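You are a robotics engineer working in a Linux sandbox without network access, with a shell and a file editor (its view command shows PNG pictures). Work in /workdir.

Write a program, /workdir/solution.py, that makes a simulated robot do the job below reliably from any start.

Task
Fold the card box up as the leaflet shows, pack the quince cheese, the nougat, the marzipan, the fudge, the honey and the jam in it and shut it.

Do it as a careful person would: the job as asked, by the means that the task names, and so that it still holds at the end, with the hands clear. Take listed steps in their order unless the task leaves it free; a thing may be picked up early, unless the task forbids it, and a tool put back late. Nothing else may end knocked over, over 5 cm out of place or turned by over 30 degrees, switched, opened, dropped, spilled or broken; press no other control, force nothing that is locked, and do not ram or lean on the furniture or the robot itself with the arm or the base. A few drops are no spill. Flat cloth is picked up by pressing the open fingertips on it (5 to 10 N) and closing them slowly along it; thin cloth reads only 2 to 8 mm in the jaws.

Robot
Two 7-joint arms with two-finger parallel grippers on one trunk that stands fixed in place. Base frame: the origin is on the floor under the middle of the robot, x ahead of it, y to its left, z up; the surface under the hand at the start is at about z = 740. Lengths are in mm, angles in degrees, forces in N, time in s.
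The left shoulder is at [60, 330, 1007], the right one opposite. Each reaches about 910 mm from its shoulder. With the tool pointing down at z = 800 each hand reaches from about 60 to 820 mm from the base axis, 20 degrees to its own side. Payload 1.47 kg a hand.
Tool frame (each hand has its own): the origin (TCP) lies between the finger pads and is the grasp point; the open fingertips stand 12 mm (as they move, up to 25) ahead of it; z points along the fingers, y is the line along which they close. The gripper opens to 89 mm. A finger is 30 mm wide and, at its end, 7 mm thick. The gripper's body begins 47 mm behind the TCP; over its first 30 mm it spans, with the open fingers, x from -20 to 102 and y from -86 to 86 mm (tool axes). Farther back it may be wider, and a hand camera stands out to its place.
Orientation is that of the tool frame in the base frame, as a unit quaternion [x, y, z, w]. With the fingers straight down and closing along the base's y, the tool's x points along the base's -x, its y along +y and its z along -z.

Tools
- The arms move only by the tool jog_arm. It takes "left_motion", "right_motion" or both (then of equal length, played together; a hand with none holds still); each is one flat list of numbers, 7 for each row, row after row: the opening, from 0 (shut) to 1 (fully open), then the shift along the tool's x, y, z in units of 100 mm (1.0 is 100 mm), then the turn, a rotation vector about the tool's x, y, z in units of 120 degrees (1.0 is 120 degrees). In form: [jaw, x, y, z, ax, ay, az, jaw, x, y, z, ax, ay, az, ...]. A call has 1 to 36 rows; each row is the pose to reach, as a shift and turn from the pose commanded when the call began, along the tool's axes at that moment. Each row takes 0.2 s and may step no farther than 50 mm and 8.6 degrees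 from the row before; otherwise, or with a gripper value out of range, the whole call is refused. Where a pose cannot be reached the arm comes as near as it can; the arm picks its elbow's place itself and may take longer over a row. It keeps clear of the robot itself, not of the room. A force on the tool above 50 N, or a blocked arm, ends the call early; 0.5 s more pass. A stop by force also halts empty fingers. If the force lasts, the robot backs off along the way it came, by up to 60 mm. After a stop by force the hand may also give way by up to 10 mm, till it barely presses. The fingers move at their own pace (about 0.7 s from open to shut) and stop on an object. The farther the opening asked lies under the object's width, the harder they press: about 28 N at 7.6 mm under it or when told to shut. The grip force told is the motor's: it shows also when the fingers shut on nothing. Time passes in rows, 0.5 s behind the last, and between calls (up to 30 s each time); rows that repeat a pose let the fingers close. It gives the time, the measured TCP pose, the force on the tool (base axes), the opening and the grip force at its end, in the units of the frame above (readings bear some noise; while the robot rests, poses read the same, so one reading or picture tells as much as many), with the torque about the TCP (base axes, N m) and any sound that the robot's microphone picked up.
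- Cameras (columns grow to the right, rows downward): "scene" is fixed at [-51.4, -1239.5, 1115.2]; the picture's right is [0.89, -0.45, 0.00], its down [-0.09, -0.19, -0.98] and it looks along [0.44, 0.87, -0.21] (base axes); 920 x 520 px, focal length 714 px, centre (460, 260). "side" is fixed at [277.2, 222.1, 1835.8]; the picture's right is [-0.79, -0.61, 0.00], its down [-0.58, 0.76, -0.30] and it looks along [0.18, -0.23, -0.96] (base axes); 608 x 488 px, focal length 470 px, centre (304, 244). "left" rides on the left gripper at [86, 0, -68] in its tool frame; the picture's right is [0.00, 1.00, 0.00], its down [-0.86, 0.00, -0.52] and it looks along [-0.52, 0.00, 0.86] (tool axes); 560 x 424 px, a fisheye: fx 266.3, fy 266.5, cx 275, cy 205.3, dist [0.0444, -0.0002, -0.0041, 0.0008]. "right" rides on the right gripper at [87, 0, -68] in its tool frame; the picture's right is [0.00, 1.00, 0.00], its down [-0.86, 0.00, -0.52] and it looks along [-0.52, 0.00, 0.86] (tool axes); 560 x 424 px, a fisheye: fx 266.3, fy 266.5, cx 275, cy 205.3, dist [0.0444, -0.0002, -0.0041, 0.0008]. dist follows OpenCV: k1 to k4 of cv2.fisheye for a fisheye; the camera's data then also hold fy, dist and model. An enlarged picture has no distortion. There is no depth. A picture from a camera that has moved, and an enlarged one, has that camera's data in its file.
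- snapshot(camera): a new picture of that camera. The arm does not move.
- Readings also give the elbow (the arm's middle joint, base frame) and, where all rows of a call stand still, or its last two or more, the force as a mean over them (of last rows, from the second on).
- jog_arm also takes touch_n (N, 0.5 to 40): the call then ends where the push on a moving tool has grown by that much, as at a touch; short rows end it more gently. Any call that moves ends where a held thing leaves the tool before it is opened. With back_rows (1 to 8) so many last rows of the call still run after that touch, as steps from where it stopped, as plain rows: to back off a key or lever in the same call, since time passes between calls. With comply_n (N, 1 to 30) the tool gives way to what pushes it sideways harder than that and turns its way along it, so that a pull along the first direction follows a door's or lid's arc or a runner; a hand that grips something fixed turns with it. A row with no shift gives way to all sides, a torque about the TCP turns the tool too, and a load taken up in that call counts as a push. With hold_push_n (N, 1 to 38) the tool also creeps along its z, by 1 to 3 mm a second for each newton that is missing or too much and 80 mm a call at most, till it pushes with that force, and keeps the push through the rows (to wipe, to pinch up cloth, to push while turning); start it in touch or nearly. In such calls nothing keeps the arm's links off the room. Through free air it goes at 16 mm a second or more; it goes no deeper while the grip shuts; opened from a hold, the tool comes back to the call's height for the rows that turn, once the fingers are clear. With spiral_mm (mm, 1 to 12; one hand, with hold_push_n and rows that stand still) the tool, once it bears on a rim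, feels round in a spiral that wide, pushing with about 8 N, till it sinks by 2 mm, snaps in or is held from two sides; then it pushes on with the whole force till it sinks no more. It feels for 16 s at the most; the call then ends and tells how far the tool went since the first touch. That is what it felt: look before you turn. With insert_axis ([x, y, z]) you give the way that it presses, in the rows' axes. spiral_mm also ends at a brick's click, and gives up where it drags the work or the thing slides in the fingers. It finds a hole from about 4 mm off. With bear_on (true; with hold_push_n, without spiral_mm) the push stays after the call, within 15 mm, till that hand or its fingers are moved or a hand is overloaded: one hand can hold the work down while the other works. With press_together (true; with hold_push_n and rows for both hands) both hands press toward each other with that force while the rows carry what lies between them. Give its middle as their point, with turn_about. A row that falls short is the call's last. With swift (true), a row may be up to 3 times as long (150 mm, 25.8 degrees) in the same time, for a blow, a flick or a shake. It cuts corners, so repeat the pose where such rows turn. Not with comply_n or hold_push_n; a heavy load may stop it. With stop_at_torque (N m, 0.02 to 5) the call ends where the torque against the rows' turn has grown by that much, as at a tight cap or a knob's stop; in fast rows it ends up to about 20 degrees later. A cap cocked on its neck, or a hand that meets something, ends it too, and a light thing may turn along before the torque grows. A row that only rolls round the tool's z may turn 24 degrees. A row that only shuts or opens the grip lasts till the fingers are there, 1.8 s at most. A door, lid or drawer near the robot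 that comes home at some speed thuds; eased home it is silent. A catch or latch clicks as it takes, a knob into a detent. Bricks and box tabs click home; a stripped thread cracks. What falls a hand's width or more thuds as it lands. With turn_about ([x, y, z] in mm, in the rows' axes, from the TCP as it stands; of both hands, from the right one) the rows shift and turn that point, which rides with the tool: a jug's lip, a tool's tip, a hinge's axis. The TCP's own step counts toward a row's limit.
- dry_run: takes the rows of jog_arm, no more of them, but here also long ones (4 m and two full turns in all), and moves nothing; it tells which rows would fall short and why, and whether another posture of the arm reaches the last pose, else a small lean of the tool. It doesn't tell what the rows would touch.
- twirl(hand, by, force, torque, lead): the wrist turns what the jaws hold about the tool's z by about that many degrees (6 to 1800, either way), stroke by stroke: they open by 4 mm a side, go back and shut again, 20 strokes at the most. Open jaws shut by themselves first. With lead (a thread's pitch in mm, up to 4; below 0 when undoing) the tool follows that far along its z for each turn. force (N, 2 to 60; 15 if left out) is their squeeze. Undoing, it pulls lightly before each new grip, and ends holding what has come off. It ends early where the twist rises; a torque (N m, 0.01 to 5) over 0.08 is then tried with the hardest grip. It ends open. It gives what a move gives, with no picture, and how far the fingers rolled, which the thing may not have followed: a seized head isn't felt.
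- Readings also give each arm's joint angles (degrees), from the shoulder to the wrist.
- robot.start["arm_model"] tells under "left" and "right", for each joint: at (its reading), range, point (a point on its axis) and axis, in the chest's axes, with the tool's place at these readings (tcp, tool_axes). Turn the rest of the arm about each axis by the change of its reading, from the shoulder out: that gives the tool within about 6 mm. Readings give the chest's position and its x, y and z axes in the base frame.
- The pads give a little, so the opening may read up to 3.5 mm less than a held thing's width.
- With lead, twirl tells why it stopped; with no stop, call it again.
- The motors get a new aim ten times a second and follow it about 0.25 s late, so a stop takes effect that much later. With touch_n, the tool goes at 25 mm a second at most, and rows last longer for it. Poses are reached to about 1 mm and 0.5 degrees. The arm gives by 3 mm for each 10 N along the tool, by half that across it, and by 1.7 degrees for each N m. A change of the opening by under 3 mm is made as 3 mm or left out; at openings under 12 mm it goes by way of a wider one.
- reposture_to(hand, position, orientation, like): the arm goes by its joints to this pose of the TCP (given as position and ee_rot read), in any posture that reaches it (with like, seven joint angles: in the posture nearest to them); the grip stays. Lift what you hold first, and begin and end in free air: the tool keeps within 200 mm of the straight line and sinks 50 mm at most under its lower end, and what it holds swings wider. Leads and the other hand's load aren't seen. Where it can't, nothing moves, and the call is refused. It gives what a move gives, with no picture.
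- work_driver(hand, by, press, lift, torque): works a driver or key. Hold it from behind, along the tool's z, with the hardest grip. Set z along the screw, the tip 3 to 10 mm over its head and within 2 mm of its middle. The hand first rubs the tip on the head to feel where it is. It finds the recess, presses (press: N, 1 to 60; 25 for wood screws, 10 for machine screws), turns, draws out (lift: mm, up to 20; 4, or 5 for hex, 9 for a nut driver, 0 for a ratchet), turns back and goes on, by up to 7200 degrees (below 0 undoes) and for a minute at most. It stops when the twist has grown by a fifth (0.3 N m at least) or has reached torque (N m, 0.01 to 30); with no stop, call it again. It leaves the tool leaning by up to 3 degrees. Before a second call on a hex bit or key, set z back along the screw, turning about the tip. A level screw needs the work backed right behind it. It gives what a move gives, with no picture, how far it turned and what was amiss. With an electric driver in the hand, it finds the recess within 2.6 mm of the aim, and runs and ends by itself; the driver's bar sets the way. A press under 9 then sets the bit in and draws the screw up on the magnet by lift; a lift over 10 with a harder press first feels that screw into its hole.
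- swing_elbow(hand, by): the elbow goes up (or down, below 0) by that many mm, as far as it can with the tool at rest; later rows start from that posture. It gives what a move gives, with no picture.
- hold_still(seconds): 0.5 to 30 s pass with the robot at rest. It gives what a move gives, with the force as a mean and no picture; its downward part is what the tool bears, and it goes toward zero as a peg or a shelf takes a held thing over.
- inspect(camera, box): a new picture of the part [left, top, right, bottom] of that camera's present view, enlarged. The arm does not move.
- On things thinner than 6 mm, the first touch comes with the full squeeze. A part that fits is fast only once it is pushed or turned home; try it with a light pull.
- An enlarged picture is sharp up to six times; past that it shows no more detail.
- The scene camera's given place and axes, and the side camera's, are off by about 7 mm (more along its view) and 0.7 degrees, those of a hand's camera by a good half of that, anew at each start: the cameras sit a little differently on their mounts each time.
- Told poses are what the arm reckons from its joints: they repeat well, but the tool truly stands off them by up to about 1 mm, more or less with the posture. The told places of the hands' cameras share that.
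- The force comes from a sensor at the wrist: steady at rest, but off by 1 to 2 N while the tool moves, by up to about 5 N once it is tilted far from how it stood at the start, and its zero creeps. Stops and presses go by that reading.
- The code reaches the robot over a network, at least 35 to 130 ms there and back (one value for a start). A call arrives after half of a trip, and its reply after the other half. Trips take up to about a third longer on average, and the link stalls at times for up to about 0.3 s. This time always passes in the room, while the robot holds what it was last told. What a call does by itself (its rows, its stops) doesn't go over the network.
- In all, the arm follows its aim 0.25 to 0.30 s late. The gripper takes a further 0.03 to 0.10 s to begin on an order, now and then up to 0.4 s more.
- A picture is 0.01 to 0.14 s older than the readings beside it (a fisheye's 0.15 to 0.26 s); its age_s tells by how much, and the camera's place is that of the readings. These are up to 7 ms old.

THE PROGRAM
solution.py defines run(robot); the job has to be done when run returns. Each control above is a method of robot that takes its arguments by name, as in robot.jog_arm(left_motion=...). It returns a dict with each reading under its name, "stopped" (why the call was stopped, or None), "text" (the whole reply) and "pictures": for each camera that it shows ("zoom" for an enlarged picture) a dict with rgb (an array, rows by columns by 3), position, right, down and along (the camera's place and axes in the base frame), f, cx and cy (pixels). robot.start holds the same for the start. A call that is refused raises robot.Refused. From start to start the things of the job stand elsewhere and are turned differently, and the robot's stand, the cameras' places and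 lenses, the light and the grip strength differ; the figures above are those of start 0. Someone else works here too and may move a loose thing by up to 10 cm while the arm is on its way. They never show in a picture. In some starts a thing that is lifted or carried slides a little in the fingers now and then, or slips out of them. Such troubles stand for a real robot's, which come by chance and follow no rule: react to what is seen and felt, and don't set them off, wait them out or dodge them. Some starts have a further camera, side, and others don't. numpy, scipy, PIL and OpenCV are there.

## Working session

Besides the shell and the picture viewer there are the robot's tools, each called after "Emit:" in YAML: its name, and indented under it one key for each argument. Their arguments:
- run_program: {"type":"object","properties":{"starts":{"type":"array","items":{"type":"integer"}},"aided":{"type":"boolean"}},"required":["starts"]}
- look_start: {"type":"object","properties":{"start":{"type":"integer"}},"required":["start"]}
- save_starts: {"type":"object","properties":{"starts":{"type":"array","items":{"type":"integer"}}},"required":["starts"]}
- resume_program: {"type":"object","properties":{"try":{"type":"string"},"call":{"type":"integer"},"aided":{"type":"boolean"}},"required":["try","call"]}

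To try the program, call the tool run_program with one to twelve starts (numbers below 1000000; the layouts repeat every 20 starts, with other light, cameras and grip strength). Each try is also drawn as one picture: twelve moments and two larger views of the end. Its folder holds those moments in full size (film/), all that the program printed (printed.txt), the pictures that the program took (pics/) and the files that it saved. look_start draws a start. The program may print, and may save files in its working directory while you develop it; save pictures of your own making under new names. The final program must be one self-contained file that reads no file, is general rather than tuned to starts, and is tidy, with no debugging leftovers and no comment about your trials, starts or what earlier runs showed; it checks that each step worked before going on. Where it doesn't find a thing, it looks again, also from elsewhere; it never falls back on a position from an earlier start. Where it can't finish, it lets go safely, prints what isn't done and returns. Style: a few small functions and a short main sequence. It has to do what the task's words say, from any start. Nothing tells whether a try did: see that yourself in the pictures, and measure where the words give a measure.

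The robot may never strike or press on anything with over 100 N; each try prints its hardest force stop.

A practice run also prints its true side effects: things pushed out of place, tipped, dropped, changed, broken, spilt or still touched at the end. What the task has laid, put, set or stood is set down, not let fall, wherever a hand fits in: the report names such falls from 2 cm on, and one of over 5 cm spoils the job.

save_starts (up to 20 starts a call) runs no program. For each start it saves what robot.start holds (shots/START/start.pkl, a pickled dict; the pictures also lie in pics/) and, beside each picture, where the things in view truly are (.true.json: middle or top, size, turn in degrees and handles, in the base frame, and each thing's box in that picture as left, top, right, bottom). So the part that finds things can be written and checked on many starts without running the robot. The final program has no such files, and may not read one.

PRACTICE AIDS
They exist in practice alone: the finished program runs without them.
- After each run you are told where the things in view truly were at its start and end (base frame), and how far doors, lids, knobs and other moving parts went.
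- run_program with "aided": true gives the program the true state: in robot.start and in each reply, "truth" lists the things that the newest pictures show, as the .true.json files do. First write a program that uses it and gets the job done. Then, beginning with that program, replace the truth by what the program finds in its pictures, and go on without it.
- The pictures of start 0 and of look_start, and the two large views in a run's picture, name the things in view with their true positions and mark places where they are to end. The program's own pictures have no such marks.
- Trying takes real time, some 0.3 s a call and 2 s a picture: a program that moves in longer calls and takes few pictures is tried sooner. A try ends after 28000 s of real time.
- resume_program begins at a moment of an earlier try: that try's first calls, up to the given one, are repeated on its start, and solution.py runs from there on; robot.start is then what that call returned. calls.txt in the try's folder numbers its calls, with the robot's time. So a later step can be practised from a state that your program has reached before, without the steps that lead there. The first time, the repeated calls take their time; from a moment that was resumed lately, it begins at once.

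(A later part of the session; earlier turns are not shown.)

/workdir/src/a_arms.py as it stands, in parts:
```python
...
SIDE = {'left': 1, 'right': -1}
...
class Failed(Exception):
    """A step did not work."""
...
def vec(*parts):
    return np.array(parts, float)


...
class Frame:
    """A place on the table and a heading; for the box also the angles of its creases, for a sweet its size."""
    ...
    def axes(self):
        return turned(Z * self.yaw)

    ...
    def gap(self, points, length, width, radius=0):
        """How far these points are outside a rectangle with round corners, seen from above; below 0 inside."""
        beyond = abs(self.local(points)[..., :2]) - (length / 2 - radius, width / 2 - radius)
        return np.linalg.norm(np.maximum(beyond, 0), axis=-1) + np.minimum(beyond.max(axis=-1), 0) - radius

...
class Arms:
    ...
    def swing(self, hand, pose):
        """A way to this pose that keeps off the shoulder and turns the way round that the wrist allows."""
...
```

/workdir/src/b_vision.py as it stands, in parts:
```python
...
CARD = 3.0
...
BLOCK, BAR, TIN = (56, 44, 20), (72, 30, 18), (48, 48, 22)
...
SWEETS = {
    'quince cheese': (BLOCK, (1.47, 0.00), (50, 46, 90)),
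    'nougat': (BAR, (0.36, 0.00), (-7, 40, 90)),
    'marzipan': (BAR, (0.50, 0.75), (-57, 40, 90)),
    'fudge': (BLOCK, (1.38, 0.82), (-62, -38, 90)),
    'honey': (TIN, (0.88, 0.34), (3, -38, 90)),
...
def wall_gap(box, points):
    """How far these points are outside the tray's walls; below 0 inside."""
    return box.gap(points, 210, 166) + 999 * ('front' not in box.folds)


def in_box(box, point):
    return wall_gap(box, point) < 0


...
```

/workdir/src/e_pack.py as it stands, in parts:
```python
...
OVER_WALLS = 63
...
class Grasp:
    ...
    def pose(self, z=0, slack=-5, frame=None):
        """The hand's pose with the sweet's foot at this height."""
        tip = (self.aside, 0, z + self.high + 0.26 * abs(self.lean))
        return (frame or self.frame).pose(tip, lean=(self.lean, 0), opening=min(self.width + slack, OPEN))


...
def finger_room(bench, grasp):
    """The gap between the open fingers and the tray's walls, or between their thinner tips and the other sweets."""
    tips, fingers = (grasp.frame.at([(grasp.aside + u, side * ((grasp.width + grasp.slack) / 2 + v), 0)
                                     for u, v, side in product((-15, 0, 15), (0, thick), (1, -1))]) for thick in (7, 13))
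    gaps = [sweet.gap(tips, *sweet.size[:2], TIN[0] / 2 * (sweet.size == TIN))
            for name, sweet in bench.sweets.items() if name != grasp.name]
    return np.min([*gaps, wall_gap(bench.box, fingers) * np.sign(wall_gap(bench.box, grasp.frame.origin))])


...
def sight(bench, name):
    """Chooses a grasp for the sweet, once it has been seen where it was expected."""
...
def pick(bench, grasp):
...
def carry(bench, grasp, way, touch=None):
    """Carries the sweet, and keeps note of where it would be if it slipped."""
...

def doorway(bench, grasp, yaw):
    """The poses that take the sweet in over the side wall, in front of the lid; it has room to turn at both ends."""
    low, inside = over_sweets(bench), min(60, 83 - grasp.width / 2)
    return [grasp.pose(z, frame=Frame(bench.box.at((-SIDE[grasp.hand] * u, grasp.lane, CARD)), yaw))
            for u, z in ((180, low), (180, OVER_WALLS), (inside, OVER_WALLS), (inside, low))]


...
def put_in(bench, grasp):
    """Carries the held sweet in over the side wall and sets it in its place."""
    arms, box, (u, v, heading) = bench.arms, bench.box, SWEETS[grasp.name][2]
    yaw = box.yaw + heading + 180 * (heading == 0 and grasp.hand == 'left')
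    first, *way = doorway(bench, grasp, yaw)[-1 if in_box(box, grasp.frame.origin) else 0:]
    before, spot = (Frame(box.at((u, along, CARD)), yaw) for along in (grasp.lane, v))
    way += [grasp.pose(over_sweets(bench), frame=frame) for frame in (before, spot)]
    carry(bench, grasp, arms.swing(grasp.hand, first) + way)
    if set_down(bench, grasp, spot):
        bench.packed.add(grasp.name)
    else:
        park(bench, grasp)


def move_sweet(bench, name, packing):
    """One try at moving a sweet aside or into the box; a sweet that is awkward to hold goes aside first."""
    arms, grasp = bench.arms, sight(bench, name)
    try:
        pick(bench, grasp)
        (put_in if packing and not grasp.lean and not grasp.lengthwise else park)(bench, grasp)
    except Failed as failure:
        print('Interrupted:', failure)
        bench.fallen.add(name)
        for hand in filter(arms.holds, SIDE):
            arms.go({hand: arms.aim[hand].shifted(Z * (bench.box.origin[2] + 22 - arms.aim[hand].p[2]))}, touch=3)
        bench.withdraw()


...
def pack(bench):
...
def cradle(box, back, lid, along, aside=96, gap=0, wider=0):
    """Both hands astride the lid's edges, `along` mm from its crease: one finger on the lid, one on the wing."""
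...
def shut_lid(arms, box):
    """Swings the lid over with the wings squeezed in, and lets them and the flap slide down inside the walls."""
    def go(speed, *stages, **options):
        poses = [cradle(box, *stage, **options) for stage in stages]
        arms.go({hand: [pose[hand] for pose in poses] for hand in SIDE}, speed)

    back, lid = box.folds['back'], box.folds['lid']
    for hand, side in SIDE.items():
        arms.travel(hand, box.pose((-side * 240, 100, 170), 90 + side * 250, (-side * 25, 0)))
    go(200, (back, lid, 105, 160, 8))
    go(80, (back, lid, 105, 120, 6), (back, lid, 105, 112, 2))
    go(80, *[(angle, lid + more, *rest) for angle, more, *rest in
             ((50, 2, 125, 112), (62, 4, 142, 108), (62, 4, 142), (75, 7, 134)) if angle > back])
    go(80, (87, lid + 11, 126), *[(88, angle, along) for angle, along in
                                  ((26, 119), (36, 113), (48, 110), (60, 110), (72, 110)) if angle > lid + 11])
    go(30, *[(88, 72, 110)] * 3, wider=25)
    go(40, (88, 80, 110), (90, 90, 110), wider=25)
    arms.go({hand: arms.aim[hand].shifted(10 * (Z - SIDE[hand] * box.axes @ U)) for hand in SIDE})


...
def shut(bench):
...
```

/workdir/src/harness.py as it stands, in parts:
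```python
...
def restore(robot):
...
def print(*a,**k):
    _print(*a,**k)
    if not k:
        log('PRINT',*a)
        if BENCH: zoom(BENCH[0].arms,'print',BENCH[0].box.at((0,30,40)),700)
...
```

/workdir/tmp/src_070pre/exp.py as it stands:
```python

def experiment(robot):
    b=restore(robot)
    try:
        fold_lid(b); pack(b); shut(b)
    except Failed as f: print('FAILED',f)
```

```bash
cd /workdir; cat src/harness.py src/exp.py; cat dev/mk dev/sum dev/state.py; cat tmp/t40.py; nproc
```

```text
# ---- dev harness
import sys, json, pickle, traceback
np.set_printoptions(precision=1, suppress=True, linewidth=220)
LOG=open('log.txt','w'); FULL=open('full.txt','w'); TRUTH={}; NOW={}; N=[0]; SHOTS=[]
def log(*a): print(*a,file=LOG,flush=True)
def fm(v,d=0): return '('+','.join(f'{x:.{d}f}' for x in v)+')'
SHORT={'left side':'Ls','right side':'Rs','left front ear':'Lfe','right front ear':'Rfe','left back ear':'Lbe','right back ear':'Rbe','front wall':'fw','wall top':'wt','inner wall':'iw','back wall':'bw','lid':'lid','lid flap':'flap','left lid wing':'Lw','right lid wing':'Rw'}
def note(r):
    if r.get('truth'):
        NOW.clear(); NOW.update({t['name']:t for t in r['truth']}); TRUTH.update(NOW)
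class Spy:
    def __init__(s,robot):
        s.r=robot; s.Refused=robot.Refused; s.start=dict(robot.start); s.start.setdefault('arm_model',MODEL); note(s.start)
    def __getattr__(s,name):
        def f(**k):
            N[0]+=1
            if BENCH and BENCH[0].arms.reading['time_s']>LIMIT[0]: raise RuntimeError('time cap')
            try: r=getattr(s.r,name)(**k)
            except s.Refused as e: log('REFUSED',name,str(e)[:200]); raise
            note(r); print(f'#{N[0]}',name,r['text'],file=FULL,flush=True)
            if name=='snapshot': SHOTS.append((N[0],where(),k['camera'],r['pictures'][k['camera']],dict(TRUTH),*[(b.box.origin,b.box.yaw,dict(b.box.folds),b.cameras[k['camera']].mount,b.cameras[k['camera']].table_tint) for b in BENCH if k['camera'] in SIDE]))
            return r
        return f
def where():
    st=[f for f in traceback.extract_stack() if f.name not in ('where','f','go','travel','wait','wrapped','state','snapshot','run','_run','<module>','rise','bend','picture') and f.filename==where.__code__.co_filename]
    return f'{st[-1].name}:{st[-1].lineno}' if st else '?'
LAST={}
def state(A,tag=''):
    b=TRUTH.get('card box',{}); r=A.reading; a=[]
    for n,t in sorted(NOW.items()):
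        if 'now' in t and abs(t['now']-LAST.get(n,0))>1.5: a.append(f"{SHORT.get(n[9:],n)}={t['now']:.0f}"); LAST[n]=t['now']
    e=''
    for h in SIDE:
        d=A.measured(h).p-A.aim[h].p; F=A.force(h); D=np.linalg.norm(A.measured(h).p-A.sent[h].p); q=r[h+'_joint angles']
        lim=[f'j{i+1}={q[i]:.0f}' for i,(lo,hi) in enumerate(A.model[h]['range']) if min(q[i]-lo,hi-q[i])<6]
        e+=f' {h[0].upper()}:'+(f'e{fm(d)}' if np.linalg.norm(d)>1.5 else '')+(f'F{fm(F)}' if np.linalg.norm(F)>1.5 else '')+f"w{r[h+'_gripper_width']:.0f}"+(f' D{D:.0f}' if D>24 else '')+''.join(' '+x for x in lim)
    snd=[l for l in r['text'].split('\n') if 'heard' in l or 'out of reach' in l]
    log(f"#{N[0]} t{r['time_s']:.0f} {where()}{tag} | {fm(b.get('centre',[0])[:2])}y{b.get('yaw',0):.0f}{' TILT%d'%b['tilt'] if b.get('tilt') else ''} {' '.join(a)} |{e}",(r['stopped'] or '')[:70],*[x[:170] for x in snd])
def spy_on(name):
    old=getattr(Arms,name)
    def wrapped(self,*a,**k):
        try: return old(self,*a,**k)
        finally:
            if not(name=='wait' and a[0]<=.5): state(self,{'go':'','travel':' T','wait':' W'}[name])
    setattr(Arms,name,wrapped)
for _n in ('go','travel','wait'): spy_on(_n)
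def zoom(A,name,P,w=400,cam='scene'):
    R=A.robot; sc=R.start.get('pictures',{}).get(cam) or R.snapshot(camera=cam)['pictures'][cam]
    d=np.array(P)-sc['position']; c=np.array([sc['cx'],sc['cy']])+sc['f']*np.array([d@sc['right'],d@sc['down']])/(d@sc['along']); h=w*sc['f']/np.linalg.norm(d)/2
    H,W=sc['rgb'].shape[:2]; a=W/H
    r=R.inspect(camera=cam,box=[max(0,c[0]-h),max(0,c[1]-h/a),min(W,c[0]+h),min(H,c[1]+h/a)])
    cv2.imwrite(f'z_{N[0]:03d}_{name}.png',r['pictures']['zoom']['rgb'][:,:,::-1])
def true_box(folds={}):
    b=TRUTH['card box']; return Frame(vec(*b['centre'][:2],740),b['yaw'],dict(folds))
LONG={v:k for k,v in SHORT.items()}
KEY={'front':'fw','rim':'wt','inner':'iw','back':'bw','lid':'lid','flap':'flap',('side',1):'Rs',('side',-1):'Ls',('wing',1):'Rw',('wing',-1):'Lw',('ear',1,-1):'Rfe',('ear',-1,-1):'Lfe',('ear',1,1):'Rbe',('ear',-1,1):'Lbe'}
BENCH=[]; LIMIT=[2000]
def boxline(b,which=()):
    t=TRUTH.get('card box'); s=f'box{fm(b.box.origin,1)}y{b.box.yaw:.1f}'
    if t: s+=f" err{fm(b.box.local(vec(*t['centre']))[:2],1)}"
    for k,a in b.box.folds.items():
        if k in which:
            s+=f' {KEY[k]}={a:.0f}'; t=NOW.get('card box '+LONG[KEY[k]])
            if t: s+=f"/{t['now']:.0f}"
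    return s
def after(cls,name,f):
    old=getattr(cls,name) if cls else globals()[name]
    def wrapped(*a,**k):
        r=old(*a,**k); f(r,*a); return r
    setattr(cls,name,wrapped) if cls else globals().__setitem__(name,wrapped)
SHARE=[0]
after(Bench,'__init__',lambda r,b,*a: BENCH.append(b))
after(None,'fit_card',lambda r,*a: SHARE.__setitem__(0,r[1]))
STATES={}
def plain(f): return (f.origin.tolist(),float(f.yaw),dict(f.folds),f.size)
def save(b): return dict(box=plain(b.box),sweets={n:plain(f) for n,f in b.sweets.items()},room=b.room.astype(np.int16),near=float(b.near),far=float(b.far),cams={h:(c.mount.copy(),c.table_tint) for h,c in b.cameras.items()},extra={k:set(v) for k,v in vars(b).items() if k in ('packed','fallen')})
def restore(robot):
    import base64,zlib
    s=pickle.loads(zlib.decompress(base64.b64decode(STATE))); b=Bench(robot); F=lambda t: Frame(vec(*t[0]),*t[1:])
    b.box=F(s['box']); b.sweets={n:F(t) for n,t in s['sweets'].items()}; b.room=s['room'].astype(np.float32); b.near=s['near']; b.far=s['far']
    for h,(m,t) in s['cams'].items(): b.cameras[h].mount=m; b.cameras[h].table_tint=t
    for n,f in b.sweets.items(): f.size=f.size or SWEETS[n][0]
    vars(b).update(s.get('extra',{}))
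    for h in SIDE:
        if b.arms.sent[h].opening<2: b.arms.sent[h].opening=b.arms.aim[h].opening=0
    return b
def looked(r,b,*a):
    log('LOOK',f'#{N[0]} {SHARE[0]:.2f}',boxline(b,a[0] if a else ())); STATES[N[0]]=save(b); pickle.dump(STATES,open('states.pkl','wb'))
after(Bench,'look',looked)
after(Bench,'survey',lambda r,b: log('SURVEY',f'{SHARE[0]:.2f}',boxline(b),b.near,b.far,*[fm(c.mount,1) for c in b.cameras.values()]))
def sweetline(r,b,*a):
    s=''
    for n in r:
        f=b.sweets[n]; t=TRUTH.get(n); s+=f' {n[:3]}{fm(f.origin[:2])}y{f.yaw:.0f}'+(' EDGE' if f.size!=SWEETS[n][0] else '')+(f' tilt{t["tilt"]}' if t and t.get('tilt') else '')
        if t: s+='e'+fm((vec(*t['centre'])-f.origin)[:2])+('' if SWEETS[n][0]==TIN else f"{(t['yaw']+90*(SWEETS[n][0]==BAR)-f.yaw+90)%180-90:+.0f}")
    log('SWEETS',f'#{N[0]}',s)
after(Bench,'note_sweets',sweetline)
after(None,'sight',lambda g,b,*a: log('GRASP',g.name,g.hand,f'yaw{g.frame.yaw:.0f} w{g.width} lean{g.lean} slack{g.slack} aside{g.aside} room{finger_room(b,g):.0f} awk{awkwardness(b,g):.0f}',fm(b.box.local(g.frame.origin))))
_print=print
def print(*a,**k):
    _print(*a,**k)
    if not k:
        log('PRINT',*a)
        if BENCH: zoom(BENCH[0].arms,'print',BENCH[0].box.at((0,30,40)),700)
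_run=globals().get('run')
def run(robot):
    try: (globals().get('experiment') or _run)(Spy(robot))
    except Exception: log('EXC',traceback.format_exc()[-900:])
    finally: pickle.dump([s for s in SHOTS if s[2] in SIDE],open('shots.pkl','wb'))

DROPS={'fudge':98,'honey':85,'jam':78}; LIMIT[0]=1500
_put_in=put_in
def put_in(bench,grasp):
    at=DROPS.pop(grasp.name,None)
    if at is None: return _put_in(bench,grasp)
    arms,box,heading=bench.arms,bench.box,SWEETS[grasp.name][2][2]
    yaw=box.yaw+heading+180*(heading==0 and grasp.hand=='left')
    first,up,*_=doorway(bench,grasp,yaw)
    over=grasp.pose(OVER_WALLS,frame=Frame(box.at((-SIDE[grasp.hand]*at,grasp.lane,CARD)),yaw))
    carry(bench,grasp,arms.swing(grasp.hand,first)+[up,over])
    arms.go({grasp.hand:[replace(over,opening=grasp.width+12)]*3})
    raise Failed('test drop')
def experiment(robot):
    b=restore(robot); b.packed=set()
    try:
        pack(b); shut(b)
    except Failed as f: print('FAILED',f)
#!/bin/bash
# mk [exp|dev|final]
cd /workdir; case ${1:-dev} in exp) cat src/[a-e]_*.py src/model.py src/harness.py src/state.py src/exp.py;; dev) cat src/[a-e]_*.py src/model.py src/harness.py;; final) cat src/[a-e]_*.py;; esac > solution.py; python3 -m py_compile solution.py
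#!/bin/bash
# sum RUN : short view of each start of a run
for r in /workdir/runs/$1*; do echo "== $(basename $r)"; grep -E "^(SURVEY|PRINT|EXC|REFUSED)|passed its|blocked|out of reach|TILT([3-9]|[0-9][0-9])|j[1-7]=" $r/log.txt | cut -c1-200 | head -${2:-14}
grep -E "^LOOK" $r/log.txt | awk '{s=""; for(i=6;i<=NF;i++) s=s" "$i; if(s!="") printf "[%s%s]",$3,s} END{print ""}'; grep -c heard $r/log.txt; grep -E "shut_lid" $r/log.txt | sed -n '3p;$p' | cut -c1-60; done
# state.py RUN_start CALL -> src/state.py (bench state saved at the LOOK with that call number)
import sys,base64,zlib
RUN,call=sys.argv[1],int(sys.argv[2])
exec(open('/workdir/dev/off.py').read())
f=f'/workdir/runs/{RUN}/states.pkl'
if os.path.exists(f): s=pickle.load(open(f,'rb'))[call]
else:
    S=pickle.load(open(f'/workdir/runs/{RUN}/shots.pkl','rb')); k=[x for x in S if x[0]<=call][-2:]
    cams={x[2]:Camera(x[5][3],x[5][4]) for x in k}
    b=Bench.__new__(Bench); b.box=tbox(S[0][4]); b.map=grid(vec(470,-20,740),750,MAP_STEP)
    b.map_table([Picture(x[3],cams[x[2]]) for x in S[:12]]); T=k[-1][4]; x=k[-1][5]
    s=dict(box=(x[0].tolist(),float(x[1]),dict(x[2])),locked=set(),sweets={n:([*T[n]['centre'][:2],740.],float(T[n]['yaw']+90*(SWEETS[n][0]==BAR)),{}) for n in SWEETS},room=b.room.astype(np.int16),near=float(b.near),far=float(b.far),cams={h:(c.mount,c.table_tint) for h,c in cams.items()})
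print({k:v for k,v in s.items() if k in('box','near','far','locked')})
open('/workdir/src/state.py','w').write('STATE='+repr(base64.b64encode(zlib.compress(pickle.dumps(s))).decode())+'\n')
exec(open('/workdir/dev/off.py').read())
box=Frame(vec(0,0,0),0)
def show(back,lid,along,**k):
    p=cradle(box,back,lid,along,**k)['right']; o=''
    for side in (1,-1):
        P=finger_surface(p.opening,side)@p.axes.T+p.p
        low=P[P[:,2].argmin()]; over=P[(P[:,0]>104)&(P[:,0]<109)]; inn=P[P[:,0].argmin()]
        o+=f' | low{low} innermost{inn} over wall z={over[:,2].min() if len(over) else 0:.1f}'
    print(back,lid,along,k,f'w{p.opening:.0f}',o)
for lid in (36,48,54,60,66,72): show(88,lid,110)
for lid in (60,72,80,90): show(88,lid,110,wider=25)
for al in (120,130,140): show(88,72,al)
2
```

```bash
cd /workdir; ls runs | tail -12; grep -nE "shut_lid|PRINT|LOOK|press_lid" runs/073*/log.txt | tail -50 | cut -c1-260; python3 tmp/t40.py
```

```text
065_start21
065_start24
065_start29
065_start39
069_start21
069_start26
069_start44
069_start45
070_start44
071_start44
072_start44
073_start44
15:LOOK #18 0.95 box(399.6,18.7,739.6)y-90.3 err(-1.3,-0.6)
30:LOOK #36 0.97 box(399.7,18.6,739.6)y-90.3 err(-1.4,-0.7)
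45:LOOK #54 0.95 box(399.7,18.6,739.6)y-90.3 err(-1.4,-0.7)
56:PRINT Interrupted: test drop
60:LOOK #73 0.96 box(399.6,18.4,739.6)y-90.3 err(-1.6,-0.6)
78:LOOK #94 0.95 box(399.8,18.3,739.6)y-90.4 err(-1.7,-0.8)
93:LOOK #113 0.95 box(399.6,18.3,739.6)y-90.3 err(-1.7,-0.6)
104:PRINT Interrupted: test drop
108:LOOK #132 0.97 box(399.8,18.4,739.6)y-90.4 err(-1.6,-0.8)
126:LOOK #153 0.95 box(399.9,18.3,739.6)y-90.4 err(-1.7,-0.9)
141:LOOK #171 0.95 box(399.7,18.5,739.6)y-90.3 err(-1.5,-0.7)
152:PRINT Interrupted: test drop
156:LOOK #190 0.95 box(399.6,18.5,739.6)y-90.4 err(-1.5,-0.6)
173:LOOK #210 0.94 box(398.7,18.0,739.6)y-90.7 err(-2.0,-0.7)
178:LOOK #219 0.96 box(398.4,18.0,739.6)y-90.8 err(-2.0,-0.4) bw=35 lid=8
179:#220 t1244 shut_lid:1303 T | (398,20)y-90  | L:w0 R:w0 
180:#221 t1246 shut_lid:1303 T | (398,20)y-90  | L:w0 R:w0 
181:#222 t1248 shut_lid:1304 | (398,20)y-90  | L:w55 R:w55 
182:#223 t1250 shut_lid:1305 | (398,19)y-91  | L:e(0,0,1)F(0,2,0)w55 R:w55 
183:#224 t1254 shut_lid:1306 | (398,19)y-91 TILT1 bw=81 Lw=101 lid=10 Rw=100 | L:e(0,4,1)F(0,8,-1)w36 R:e(1,-4,1)F(-1,-7,-0)w36 
184:#225 t1257 shut_lid:1308 | (396,20)y-91 Lbe=99 Lw=89 lid=50 Rbe=97 Rw=95 | L:F(-1,5,-4)w52 R:F(-2,-2,2)w44 stopped in row 13 (left hand): the force on the tool passed its limit 
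185:PRINT Interrupted: stopped in row 13 (left hand): the force on the tool passed its limit at 53 N (the readings are from after the stop); the commanded pose is now the measured one
196:LOOK #246 0.85 box(386.5,29.6,739.6)y-95.7 err(-1.3,-0.6) Rw=64/62 Lw=59/60 bw=41 lid=24/24
197:#247 t1286 shut_lid:1303 T | (386,31)y-95 bw=40 | L:w0 R:w0 
198:#248 t1287 shut_lid:1303 T | (386,31)y-95  | L:w0 R:w0 
199:#249 t1290 shut_lid:1304 | (386,31)y-95  | L:w45 R:w45 
200:#250 t1291 shut_lid:1305 | (386,30)y-96 Lw=66 Rw=68 | L:F(-0,3,-0)w45 R:F(-1,-2,0)w45 
201:#251 t1294 shut_lid:1306 | (380,30)y-96 Lw=100 lid=30 Rw=102 | L:e(0,3,-0)F(0,6,-1)w36 R:e(0,-3,0)F(-1,-6,-1)w34 
202:#252 t1297 shut_lid:1308 | (380,30)y-95 Lbe=100 Lw=85 lid=48 Rbe=98 Rw=88 | L:F(-1,2,-0)w48 R:F(-2,-2,0)w51 stopped in row 10 (left hand): the force on the tool passed its limit 
203:PRINT Interrupted: stopped in row 10 (left hand): the force on the tool passed its limit at 60 N (the readings are from after the stop); the commanded pose is now the measured one
214:LOOK #273 0.84 box(371.7,41.1,739.6)y-99.0 err(-2.0,0.0) Rw=62/62 Lw=60/60 bw=41 lid=26/26
215:#274 t1324 shut_lid:1303 T | (372,43)y-98 bw=41 | L:w0 R:w0 
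216:#275 t1326 shut_lid:1303 T | (372,43)y-98  | L:w0 R:w0 
217:#276 t1328 shut_lid:1304 | (372,43)y-98  | L:w44 R:w44 
218:#277 t1329 shut_lid:1305 | (372,42)y-99 Lw=67 Rw=66 | L:F(0,2,-0)w44 R:F(-1,-2,0)w44 
219:#278 t1332 shut_lid:1306 | (351,45)y-99 Lw=101 lid=29 Rw=102 | L:e(-0,3,-1)F(0,6,-2)w34 R:e(-0,-2,0)F(-1,-6,0)w34 
220:#279 t1335 shut_lid:1308 | (347,47)y-98 bw=88 Lw=106 Ls=92 lid=66 Rw=99 | L:F(-0,3,0)w44 R:F(-2,-2,2)w43 
221:#280 t1336 shut_lid:1310 | (346,46)y-98 Lw=89 Rw=90 | L:w67 R:w67 
222:#281 t1338 shut_lid:1311 | (320,47)y-95 lid=89 | L:F(0,1,1)w74 R:w74 
223:#282 t1340 shut_lid:1312 | (320,47)y-95  | L:w74 R:w74 
230:LOOK #292 0.74 box(318.0,45.5,739.6)y-95.7 err(-1.7,1.9) Rw=90/88 Lw=90/88 bw=88 lid=95/89
231:#293 t1360 press_lid:1324 T | (320,47)y-95  | L:w0 R:w0 
232:#294 t1361 press_lid:1325 | (320,47)y-95  | L:w0 R:w0 
233:#295 t1363 press_lid:1326 | (320,47)y-95  | L:w0 R:F(-1,-0,3)w0 
88 36 110 {} w36  | low[110.   32.8 112.3] innermost[ 96.   12.4 130.6] over wall z=115.4 | low[ 79.5  56.  131.1] innermost[ 65.5  35.6 149.4] over wall z=160.0
88 48 110 {} w37  | low[108.1  21.9  96.6] innermost[ 96.   -1.4 112.7] over wall z=96.6 | low[ 74.2  40.8 117.9] innermost[ 62.2  17.5 134. ] over wall z=0.0
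88 54 110 {} w38  | low[107.4  16.7  86.9] innermost[ 96.   -7.5 102.2] over wall z=86.9 | low[ 72.3  34.5 109.6] innermost[ 60.9  10.3 124.9] over wall z=0.0
88 60 110 {} w40  | low[106.8  12.7  76.7] innermost[ 96.  -12.3  91. ] over wall z=76.7 | low[ 70.4  29.1 100.8] innermost[ 59.6   4.1 115.1] over wall z=0.0
88 66 110 {} w41  | low[106.1   9.9  66.1] innermost[ 96.  -15.9  79.5] over wall z=66.1 | low[68.5 24.9 91.5] innermost[ 58.4  -1.  104.9] over wall z=0.0
88 72 110 {} w42  | low[105.4   8.3  55.2] innermost[ 96.  -18.3  67.6] over wall z=55.2 | low[66.5 21.7 81.8] innermost[57.1 -4.9 94.3] over wall z=0.0
88 60 110 {'wider': 25} w65  | low[126.8   4.4  63.4] innermost[116.  -20.6  77.8] over wall z=0.0 | low[ 70.9  29.7 100.4] innermost[ 60.1   4.6 114.8] over wall z=0.0
88 72 110 {'wider': 25} w67  | low[125.4   3.1  41. ] innermost[116.  -23.4  53.5] over wall z=0.0 | low[66.7 23.4 81.2] innermost[57.3 -3.2 93.7] over wall z=0.0
88 80 110 {'wider': 25} w70  | low[124.3   6.   29. ] innermost[116.  -22.3  37.8] over wall z=0.0 | low[60.9 18.6 71.2] innermost[52.6 -9.8 80. ] over wall z=0.0
88 90 110 {'wider': 25} w74  | low[122.5  11.9  15.5] innermost[116.  -17.9  19.8] over wall z=0.0 | low[52.7 14.  57. ] innermost[ 46.3 -15.8  61.4] over wall z=0.0
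88 72 120 {} w42  | low[105.4  -1.1  58.6] innermost[ 96.  -27.7  71.1] over wall z=58.6 | low[66.5 12.3 85.2] innermost[ 57.1 -14.3  97.7] over wall z=0.0
88 72 130 {} w42  | low[105.4 -10.5  62. ] innermost[ 96.  -37.   74.5] over wall z=62.0 | low[66.5  2.9 88.7] innermost[ 57.1 -23.7 101.1] over wall z=0.0
88 72 140 {} w42  | low[105.4 -19.9  65.4] innermost[ 96.  -46.4  77.9] over wall z=65.4 | low[66.5 -6.5 92.1] innermost[ 57.1 -33.  104.5] over wall z=0.0
```

```bash
cd /workdir; for r in runs/069_start21 runs/069_start26 runs/069_start44 runs/071* runs/072* runs/065_start39 runs/065_start29 runs/065_start24; do echo == $r; grep -E "shut_lid" $r/log.txt | tail -9 | cut -c1-230; done
```

```text
== runs/069_start21
#600 t1121 shut_lid:1258 T | (395,18)y-90  | L:w0 R:w0 
#601 t1122 shut_lid:1258 T | (395,18)y-90  | L:w0 R:w0 
#602 t1125 shut_lid:1259 | (395,18)y-90  | L:w55 R:w55 
#603 t1127 shut_lid:1260 | (395,18)y-90  | L:w55 R:w55 
#604 t1130 shut_lid:1261 | (396,18)y-90 Lw=96 lid=11 Rw=100 | L:e(1,4,0)F(1,7,-2)w37 R:e(1,-4,0)F(-0,-6,-1)w36 
#605 t1134 shut_lid:1263 | (397,18)y-90 Lw=100 Ls=92 lid=72 Rs=92 | L:e(-1,1,1)F(1,4,-1)w44 R:e(0,-2,0)F(-1,-4,1)w42 
#606 t1136 shut_lid:1265 | (397,18)y-90 Lw=90 Rw=90 | L:w68 R:w68 
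#607 t1138 shut_lid:1266 | (391,18)y-90 lid=89 | L:w74 R:w74 
#608 t1139 shut_lid:1267 | (391,18)y-90  | L:w74 R:w74 
== runs/069_start26
#609 t1193 shut_lid:1258 T | (432,19)y-90  | L:w0 R:w0 
#610 t1195 shut_lid:1258 T | (432,19)y-90  | L:w0 R:w0 
#611 t1198 shut_lid:1259 | (432,19)y-90  | L:w54 R:w55 
#612 t1199 shut_lid:1260 | (432,19)y-90  | L:w54 R:w55 
#613 t1202 shut_lid:1261 | (434,19)y-90 TILT1 bw=82 Lw=96 lid=10 Rw=100 | L:e(1,4,1)F(0,5,-0)w36 R:e(-0,-3,-0)F(0,-5,-1)w37 
#614 t1206 shut_lid:1263 | (434,19)y-89 lid=70 Rw=102 | L:e(-1,2,0)F(-1,4,-0)w42 R:e(-1,-2,1)F(0,-4,1)w43 
#615 t1208 shut_lid:1265 | (434,19)y-90 Lw=90 Rw=90 | L:w66 R:w67 
#616 t1211 shut_lid:1266 | (430,20)y-90 lid=89 | L:w76 R:F(0,-0,2)w74 
#617 t1212 shut_lid:1267 | (430,20)y-90  | L:w76 R:w74 
== runs/069_start44
#543 t1062 shut_lid:1258 T | (399,20)y-90  | L:w0 R:w0 
#544 t1063 shut_lid:1258 T | (399,20)y-90  | L:w0 R:w0 
#545 t1066 shut_lid:1259 | (399,20)y-90  | L:w55 R:w56 
#546 t1068 shut_lid:1260 | (399,20)y-90  | L:w55 R:w56 
#547 t1072 shut_lid:1261 | (399,18)y-90 TILT1 Lw=99 lid=10 Rw=101 | L:e(1,4,0)F(0,7,-2)w36 R:e(1,-5,0)F(-1,-6,-0)w36 
#548 t1075 shut_lid:1263 | (398,19)y-90 Lw=100 Ls=92 lid=70 Rw=103 | L:e(1,1,1)F(-0,4,1)w44 R:F(-1,-3,-0)w43 
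#549 t1077 shut_lid:1265 | (398,19)y-90 Lw=90 Rw=90 | L:w67 R:w67 
#550 t1079 shut_lid:1266 | (389,19)y-89 lid=89 | L:F(1,0,2)w75 R:w75 
#551 t1080 shut_lid:1267 | (389,19)y-89  | L:w75 R:w75 
== runs/071_start44
== runs/072_start44
== runs/065_start39
#571 t1102 shut_lid:1245 T | (454,19)y-90  | L:w0 R:w0 
#572 t1104 shut_lid:1245 T | (454,19)y-90  | L:w0 R:F(1,0,-0)w0 
#573 t1106 shut_lid:1246 | (454,19)y-90  | L:w55 R:w55 
#574 t1108 shut_lid:1247 | (454,19)y-90  | L:w55 R:F(1,1,-0)w55 
#575 t1111 shut_lid:1248 | (457,19)y-90 TILT1 Lw=93 lid=9 Rw=101 | L:e(0,3,-0)F(0,6,0)w37 R:e(1,-3,1)F(2,-4,-1)w38 
#576 t1114 shut_lid:1250 | (459,20)y-89 Lw=95 lid=70 | L:e(-0,3,1)F(-0,5,0)w43 R:e(0,-3,2)F(1,-4,0)w41 
#577 t1117 shut_lid:1252 | (459,20)y-89 Lw=88 Rw=88 | L:w67 R:F(1,1,1)w68 
#578 t1120 shut_lid:1253 | (426,18)y-92 lid=90 Rbe=100 | L:w75 R:w75 
#579 t1120 shut_lid:1254 | (426,18)y-92  | L:w75 R:w75 
== runs/065_start29
#566 t1077 shut_lid:1245 T | (412,20)y-90  | L:F(-1,-2,-2)w0 R:w0 
#567 t1079 shut_lid:1245 T | (412,20)y-90  | L:F(-0,-2,-1)w0 R:w0 
#568 t1081 shut_lid:1246 | (412,20)y-90  | L:F(-0,-4,-2)w56 R:w56 
#569 t1082 shut_lid:1247 | (412,19)y-90  | L:F(-0,-4,-2)w56 R:w56 
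#570 t1086 shut_lid:1248 | (413,19)y-90 TILT1 Lw=100 lid=9 Rw=98 | L:e(0,3,-0)F(0,2,-2)w36 R:e(1,-3,0)F(-1,-6,-2)w36 
#571 t1090 shut_lid:1250 | (414,19)y-90 Lbe=95 lid=74 Rbe=95 | L:e(-0,2,-0)F(-0,2,-2)w42 R:e(-0,-2,0)F(-1,-5,1)w44 
#572 t1092 shut_lid:1252 | (414,19)y-90 Lw=88 Rw=88 | L:F(-0,-3,-1)w67 R:w67 
#573 t1094 shut_lid:1253 | (409,19)y-90 lid=89 | L:F(-0,-2,-1)w75 R:w75 
#574 t1095 shut_lid:1254 | (409,19)y-90  | L:F(-0,-2,-2)w74 R:w75 
== runs/065_start24
#607 t1211 shut_lid:1245 T | (400,20)y-90  | L:w0 R:F(1,-1,-1)w0 
#608 t1213 shut_lid:1245 T | (400,20)y-90  | L:w0 R:F(1,-2,-0)w0 
#609 t1214 shut_lid:1246 | (400,20)y-90  | L:w54 R:F(2,-2,-0)w56 
#610 t1216 shut_lid:1247 | (400,20)y-90  | L:w55 R:F(2,-2,0)w56 
#611 t1219 shut_lid:1248 | (403,19)y-90 Lw=99 lid=12 Rw=100 | L:e(-0,3,1)F(0,6,-0)w37 R:e(1,-3,1)F(2,-8,1)w36 
#612 t1222 shut_lid:1250 | (404,20)y-90 Lbe=94 Lw=101 lid=74 Rbe=94 | L:e(-1,1,1)F(0,4,2)w42 R:e(-0,-2,0)F(2,-6,0)w42 
#613 t1224 shut_lid:1252 | (404,20)y-90 Lw=88 Rw=88 | L:w67 R:F(1,-2,1)w67 
#614 t1226 shut_lid:1253 | (400,20)y-90 lid=89 | L:F(1,0,1)w74 R:F(2,-2,0)w74 
#615 t1227 shut_lid:1254 | (400,20)y-90  | L:w74 R:F(1,-2,-0)w74 
```

```bash
cd /workdir; grep -A22 -E "^#225 " runs/073_start44/full.txt | cut -c1-220; grep -A22 -E "^#252 " runs/073_start44/full.txt | cut -c1-220; cat dev/off.py; ls runs/073_start44 | head -30
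```

```text
#225 jog_arm time_s: 1257.0
left_position: [425.1, 120.8, 865.1]
left_ee_rot: [0.928, 0.109, -0.114, 0.338]
left_ft_force: [-1.1, 5.3, -4.4]
left_wrist_torque: [-0.15, -0.04, 0.03]
left_gripper_width: 51.6
left_gripper_force: 4.8
left_joint angles: [18.5, 2.4, -6.4, 138.3, 54.9, 54.9, -13.8]
left_elbow: [122.8, 315.0, 1298.1]
right_position: [421.6, -82.5, 863.6]
right_ee_rot: [0.927, -0.125, -0.109, -0.336]
right_ft_force: [-1.8, -1.6, 1.6]
right_wrist_torque: [0.29, -0.07, -0.09]
right_gripper_width: 43.6
right_gripper_force: 4.5
right_joint angles: [25.4, 2.8, -6.9, 138.4, 59.2, 50.0, -10.5]
right_elbow: [122.9, -306.8, 1296.9]
left joints allow a turn about the tool's z of: [160.0, -180.0]
right joints allow a turn about the tool's z of: [180.0, -160.0]
chest position: [0.4, 0.2, 1007.0]
chest axes: [[1.0, 0.0, -0.0005], [0.0, 1.0, -0.0001], [0.0005, 0.0001, 1.0]]
stops so far: 1, the hardest at 53 N
stopped in row 13 (left hand): the force on the tool passed its limit at 53 N (the readings are from after the stop); the commanded pose is now the measured one
#252 jog_arm time_s: 1296.8
left_position: [427.9, 130.9, 874.7]
left_ee_rot: [0.932, 0.09, -0.14, 0.321]
left_ft_force: [-0.7, 2.1, -0.5]
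left_wrist_torque: [-0.04, 0.03, 0.02]
left_gripper_width: 47.6
left_gripper_force: 1.1
left_joint angles: [-17.7, 3.9, 28.2, 134.8, 47.1, 58.7, -10.0]
left_elbow: [131.1, 326.9, 1296.0]
right_position: [406.3, -75.4, 873.9]
right_ee_rot: [0.915, -0.187, -0.116, -0.338]
right_ft_force: [-1.7, -1.9, 0.0]
right_wrist_torque: [0.06, -0.05, -0.03]
right_gripper_width: 50.8
right_gripper_force: 0.5
right_joint angles: [33.2, -1.7, -12.4, 142.3, 61.1, 47.4, -2.7]
right_elbow: [102.0, -316.0, 1300.9]
left joints allow a turn about the tool's z of: [160.0, -180.0]
right joints allow a turn about the tool's z of: [170.0, -170.0]
chest position: [-0.0, 0.3, 1007.0]
chest axes: [[1.0, 0.0001, -0.0001], [-0.0001, 1.0, -0.0002], [0.0001, 0.0002, 1.0]]
stops so far: 2, the hardest at 60 N
stopped in row 10 (left hand): the force on the tool passed its limit at 60 N (the readings are from after the stop); the commanded pose is now the measured one
import sys,pickle,glob,os,time
os.chdir('/workdir/tmp')
exec(''.join(open(f).read() for f in sorted(glob.glob('/workdir/src/[a-e]_*.py'))))
np.set_printoptions(precision=1,suppress=True,linewidth=220)
def load(run):
    S=pickle.load(open(f'/workdir/runs/{run}/shots.pkl','rb')); cams={h:Camera() for h in SIDE}
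    return S,cams,[Picture(s[3],cams[s[2]]) for s in S]
def tbox(T):
    b=T['card box']; yaw=b['yaw']
    return Frame(vec(*b['centre'][:2],740),yaw)
def draw(p,box,reach=3):
    im=cv2.resize(p.data['rgb'][:,:,::-1],None,fx=1,fy=1).copy(); f,sp,n,_=card_edges(p,box,reach)
    for q in p.pixels(np.vstack(card_faces(box)[1::2])): 
        if abs(q).max()<2000: cv2.circle(im,tuple(q.round().astype(int)),0,(0,0,255))
    for q in sp: cv2.circle(im,tuple(q.round().astype(int)),1,(0,255,0),-1)
    return im
def sheet(ims,n=4,k=1):
    ims=list(ims); ims+=[ims[0]*0]*(-len(ims)%n); cv2.imwrite('m.png',cv2.resize(np.vstack([np.hstack(ims[i:i+n]) for i in range(0,len(ims),n)]),None,fx=k,fy=k,interpolation=cv2.INTER_AREA))
def believed(s): return Frame(s[5][0],s[5][1],s[5][2])
def withcam(s): return Picture(s[3],Camera(s[5][3],s[5][4]))
def classes(p): return np.dstack([p.table*255,p.lit*90,p.card*255]).astype(np.uint8)
calls.txt
film
film.png
full.txt
log.txt
pics
printed.txt
shots.pkl
solution.py
states.pkl
z_066_print.png
z_125_print.png
z_183_print.png
z_227_print.png
z_254_print.png
```

```bash
cd /workdir; cat > tmp/t41.py <<'E'
exec(open('/workdir/dev/off.py').read())
box=Frame(vec(0,0,0),0)
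def rows(stages,speed=80):
    P=[cradle(box,*s)['right'] for s in stages]; tot=0
    for a,b,s in zip(P,P[1:],stages[1:]):
        turn=np.degrees(Rotation.from_matrix(a.axes.T@b.axes).magnitude()); n=int(np.ceil(max(np.linalg.norm(a.p-b.p)/(0.2*speed),turn/8.4))); tot+=n
        print(s,n,tot,b.p)
for lid in (8,24):
    rows([(75,lid+7,134),(87,lid+11,126)]+[(88,a,al) for a,al in ((26,119),(36,113),(48,110),(60,110),(72,110)) if a>lid+11])
E
python3 tmp/t41.py; grep -n "22[4-9]\b\|25[1-3]\b" runs/073_start44/calls.txt | head
```

```text
(87, 19, 126) 3 3 [107.3  63.8 181.1]
(88, 26, 119) 2 5 [105.9  50.7 167.1]
(88, 36, 113) 2 7 [103.1  38.1 151.3]
(88, 48, 110) 2 9 [ 99.7  24.9 133.8]
(88, 60, 110) 2 11 [ 97.6  12.9 114.5]
(88, 72, 110) 2 13 [95.3  5.5 93.4]
(87, 35, 126) 3 3 [103.7  35.  164.6]
(88, 36, 113) 1 4 [103.1  38.1 151.3]
(88, 48, 110) 2 6 [ 99.7  24.9 133.8]
(88, 60, 110) 2 8 [ 97.6  12.9 114.5]
(88, 72, 110) 2 10 [95.3  5.5 93.4]
112:112 224.7 s jog_arm
113:113 228.7 s reposture_to
114:114 229.9 s jog_arm
124:124 251.4 s jog_arm
224:224 429.7 s jog_arm
225:225 432.1 s reposture_to
226:226 433.5 s jog_arm
227:227 434.9 s jog_arm
228:228 437.3 s jog_arm
229:229 439.9 s jog_arm
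```

View /workdir/runs/073_start44/z_227_print.png

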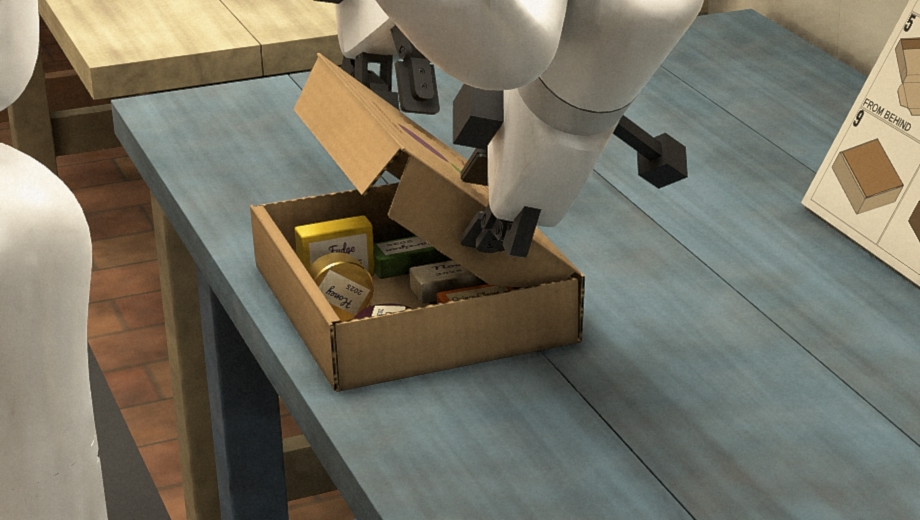

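```bash
cd /workdir; cp -r src tmp/src_073; python3 - <<'E'
import re
p='src/e_pack.py'; s=open(p).read()
def rep(a,b):
    global s
    assert s.count(a)==1,a
    s=s.replace(a,b)
rep("doorway(bench, grasp, yaw)[-1 if in_box(box, grasp.frame.origin) else 0:]","doorway(bench, grasp, yaw)")
rep('''    """One try at moving a sweet aside or into the box; a sweet that is awkward to hold goes aside first."""
    arms, grasp = bench.arms, sight(bench, name)
    try:
        pick(bench, grasp)
        (put_in if packing and not grasp.lean and not grasp.lengthwise else park)(bench, grasp)
''','''    """One try at moving a sweet aside or into the box; one that is awkward to hold or fell in goes aside first."""
    arms, grasp = bench.arms, sight(bench, name)
    awkward = grasp.lean or grasp.lengthwise or in_box(bench.box, grasp.frame.origin)
    try:
        pick(bench, grasp)
        (put_in if packing and not awkward else park)(bench, grasp)
''')
rep("((26, 119), (36, 113), (48, 110), (60, 110), (72, 110)) if","((26, 119), (36, 113), (48, 110), (57, 111), (66, 114)) if")
rep("go(30, *[(88, 72, 110)] * 3, wider=25)","go(30, *[(88, 66, 114)] * 3, wider=25)")
rep("go(40, (88, 80, 110), (90, 90, 110), wider=25)","go(40, (88, 73, 112), (88, 80, 110), (90, 90, 110), wider=25)")
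rep('''    tips, fingers = (grasp.frame.at([(grasp.aside + u, side * ((grasp.width + grasp.slack) / 2 + v), 0)
                                     for u, v, side in product((-15, 0, 15), (0, thick), (1, -1))]) for thick in (7, 13))
    gaps = [sweet.gap(tips, *sweet.size[:2], TIN[0] / 2 * (sweet.size == TIN))
            for name, sweet in bench.sweets.items() if name != grasp.name]
    return np.min([*gaps, wall_gap(bench.box, fingers) * np.sign(wall_gap(bench.box, grasp.frame.origin))])
''','''    def fingers(thick):
        return grasp.frame.at([(grasp.aside + u, side * ((grasp.width + grasp.slack) / 2 + v), 0)
                               for u, v, side in product((-15, 0, 15), (0, thick), (1, -1))])

    tips = fingers(7)
    gaps = [sweet.gap(tips, *sweet.size[:2], TIN[0] / 2 * (sweet.size == TIN))
            for name, sweet in bench.sweets.items() if name != grasp.name]
    return np.min([*gaps, wall_gap(bench.box, fingers(13)) * np.sign(wall_gap(bench.box, grasp.frame.origin))])
''')
open(p,'w').write(s)
E
awk 'length>120{print FILENAME": "FNR": "length}' src/[a-e]_*.py
cat > src/exp.py <<'E'

DROPS={'jam':78}; LIMIT[0]=1500
_put_in=put_in
def put_in(bench,grasp):
    at=DROPS.pop(grasp.name,None)
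    if at is None: return _put_in(bench,grasp)
    arms,box,heading=bench.arms,bench.box,SWEETS[grasp.name][2][2]
    yaw=box.yaw+heading+180*(heading==0 and grasp.hand=='left')
    first,up,*_=doorway(bench,grasp,yaw)
    over=grasp.pose(OVER_WALLS,frame=Frame(box.at((-SIDE[grasp.hand]*at,grasp.lane,CARD)),yaw))
    carry(bench,grasp,arms.swing(grasp.hand,first)+[up,over])
    arms.go({grasp.hand:[replace(over,opening=grasp.width+12)]*3})
    raise Failed('test drop')
def experiment(robot):
    b=restore(robot); b.packed=set()
    try:
        pack(b); shut(b)
    except Failed as f: print('FAILED',f)
E
dev/mk exp
```

```text
(no output)
```

Emit:
resume_program:
  try: "069_start44"
  call: 425
  aided: true

```text
start 44: the program ran to its end; ended at 1181 s after 183 calls; force stops 0; side effects: sweets jam was dropped, not set down; jam was let fall 5 cm into its place; picture: runs/074_start44/film.png
truly, at the start (base frame, mm): card box middle [466.0, -213.0, 741.0], turned 21.0 degrees; quince cheese middle [538.0, 416.0, 750.0], turned 67.0 degrees; card box inside top [465.0, -211.0, 743.0], turned 21.0 degrees; nougat middle [376.0, 282.0, 749.0], turned -29.0 degrees; marzipan middle [634.0, 63.0, 749.0], turned -160.0 degrees; fudge middle [372.0, -470.0, 750.0], turned 27.0 degrees; honey middle [481.0, -515.0, 751.0], turned 162.0 degrees; jam middle [586.0, -492.0, 751.0], turned -115.0 degrees; card box lid flap middle [345.0, 101.0, 741.0], turned to 0.0 degrees (shut 90.0, open 0.0); card box left front ear middle [385.0, -370.0, 741.0], turned to -0.0 degrees (shut 90.0, open 0.0); card box lid middle [383.0, 1.0, 741.0], turned to -0.0 degrees (shut 90.0, open 0.0); card box left side middle [342.0, -261.0, 741.0], turned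 to 0.0 degrees (shut 90.0, open 0.0); card box right lid wing middle [496.0, 48.0, 741.0], turned to 0.0 degrees (shut 90.0, open 0.0); card box front wall middle [508.0, -323.0, 741.0], turned to -0.0 degrees (shut 90.0, open 0.0); card box wall top middle [518.0, -349.0, 741.0], turned to -0.0 degrees (shut 90.0, open 0.0); card box inner wall middle [528.0, -376.0, 741.0], turned to -0.0 degrees (shut 90.0, open 0.0)
truly, at the end (base frame, mm): card box middle [386.0, 18.0, 741.0], turned -90.0 degrees; quince cheese middle [415.0, -36.0, 753.0], turned -4.0 degrees; card box inside top [387.0, 18.0, 743.0], turned -90.0 degrees; nougat middle [425.0, 23.0, 752.0], turned -91.0 degrees; marzipan middle [408.0, 77.0, 752.0], turned 90.0 degrees; fudge middle [343.0, 81.0, 753.0], turned -180.0 degrees; honey middle [346.0, 15.0, 754.0], turned -109.0 degrees; jam middle [347.0, -41.0, 754.0], turned -147.0 degrees; card box left lid wing middle [387.0, 121.0, 772.0], turned to 88.0 degrees (shut 90.0, open 0.0); card box left side middle [386.0, 125.0, 767.0], turned to 89.9 degrees (shut 90.0, open 0.0); card box right lid wing middle [386.0, -84.0, 772.0], turned to 88.0 degrees (shut 90.0, open 0.0); card box right side middle [385.0, -88.0, 767.0], turned to 90.2 degrees (shut 90.0, open 0.0); card box left back ear middle [471.0, 96.0, 767.0], turned to 97.4 degrees (shut 90.0, open 0.0); card box lid middle [390.0, 18.0, 792.0], turned to 89.5 degrees (shut 90.0, open 0.0); card box right back ear middle [470.0, -60.0, 767.0], turned to 96.1 degrees (shut 90.0, open 0.0); card box right front ear middle [297.0, -58.0, 767.0], turned to 89.6 degrees (shut 90.0, open 0.0)
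truly, parts that move: card box lid flap turns from 90 (shut) to 0 (open) degrees: 0 at the start, 0 to 97.4 on the way, 97.4 at the end; card box left front ear turns from 90 (shut) to 0 (open) degrees: -0 at the start, -0 to -0 on the way, -0 at the end; card box lid turns from 90 (shut) to 0 (open) degrees: -0 at the start, -0 to 89.5 on the way, 89.5 at the end; card box left side turns from 90 (shut) to 0 (open) degrees: 0 at the start, 0 to 91.7 on the way, 89.9 at the end; card box right lid wing turns from 90 (shut) to 0 (open) degrees: 0 at the start, 0 to 100.1 on the way, 88 at the end; card box front wall turns from 90 (shut) to 0 (open) degrees: -0 at the start, -0 to 89.4 on the way, 89.4 at the end; card box wall top turns from 90 (shut) to 0 (open) degrees: -0 at the start, -0 to 90.6 on the way, 90.6 at the end; card box inner wall turns from 90 (shut) to 0 (open) degrees: -0 at the start, -0 to 89 on the way, 88.6 at the end
Interrupted: test drop
```

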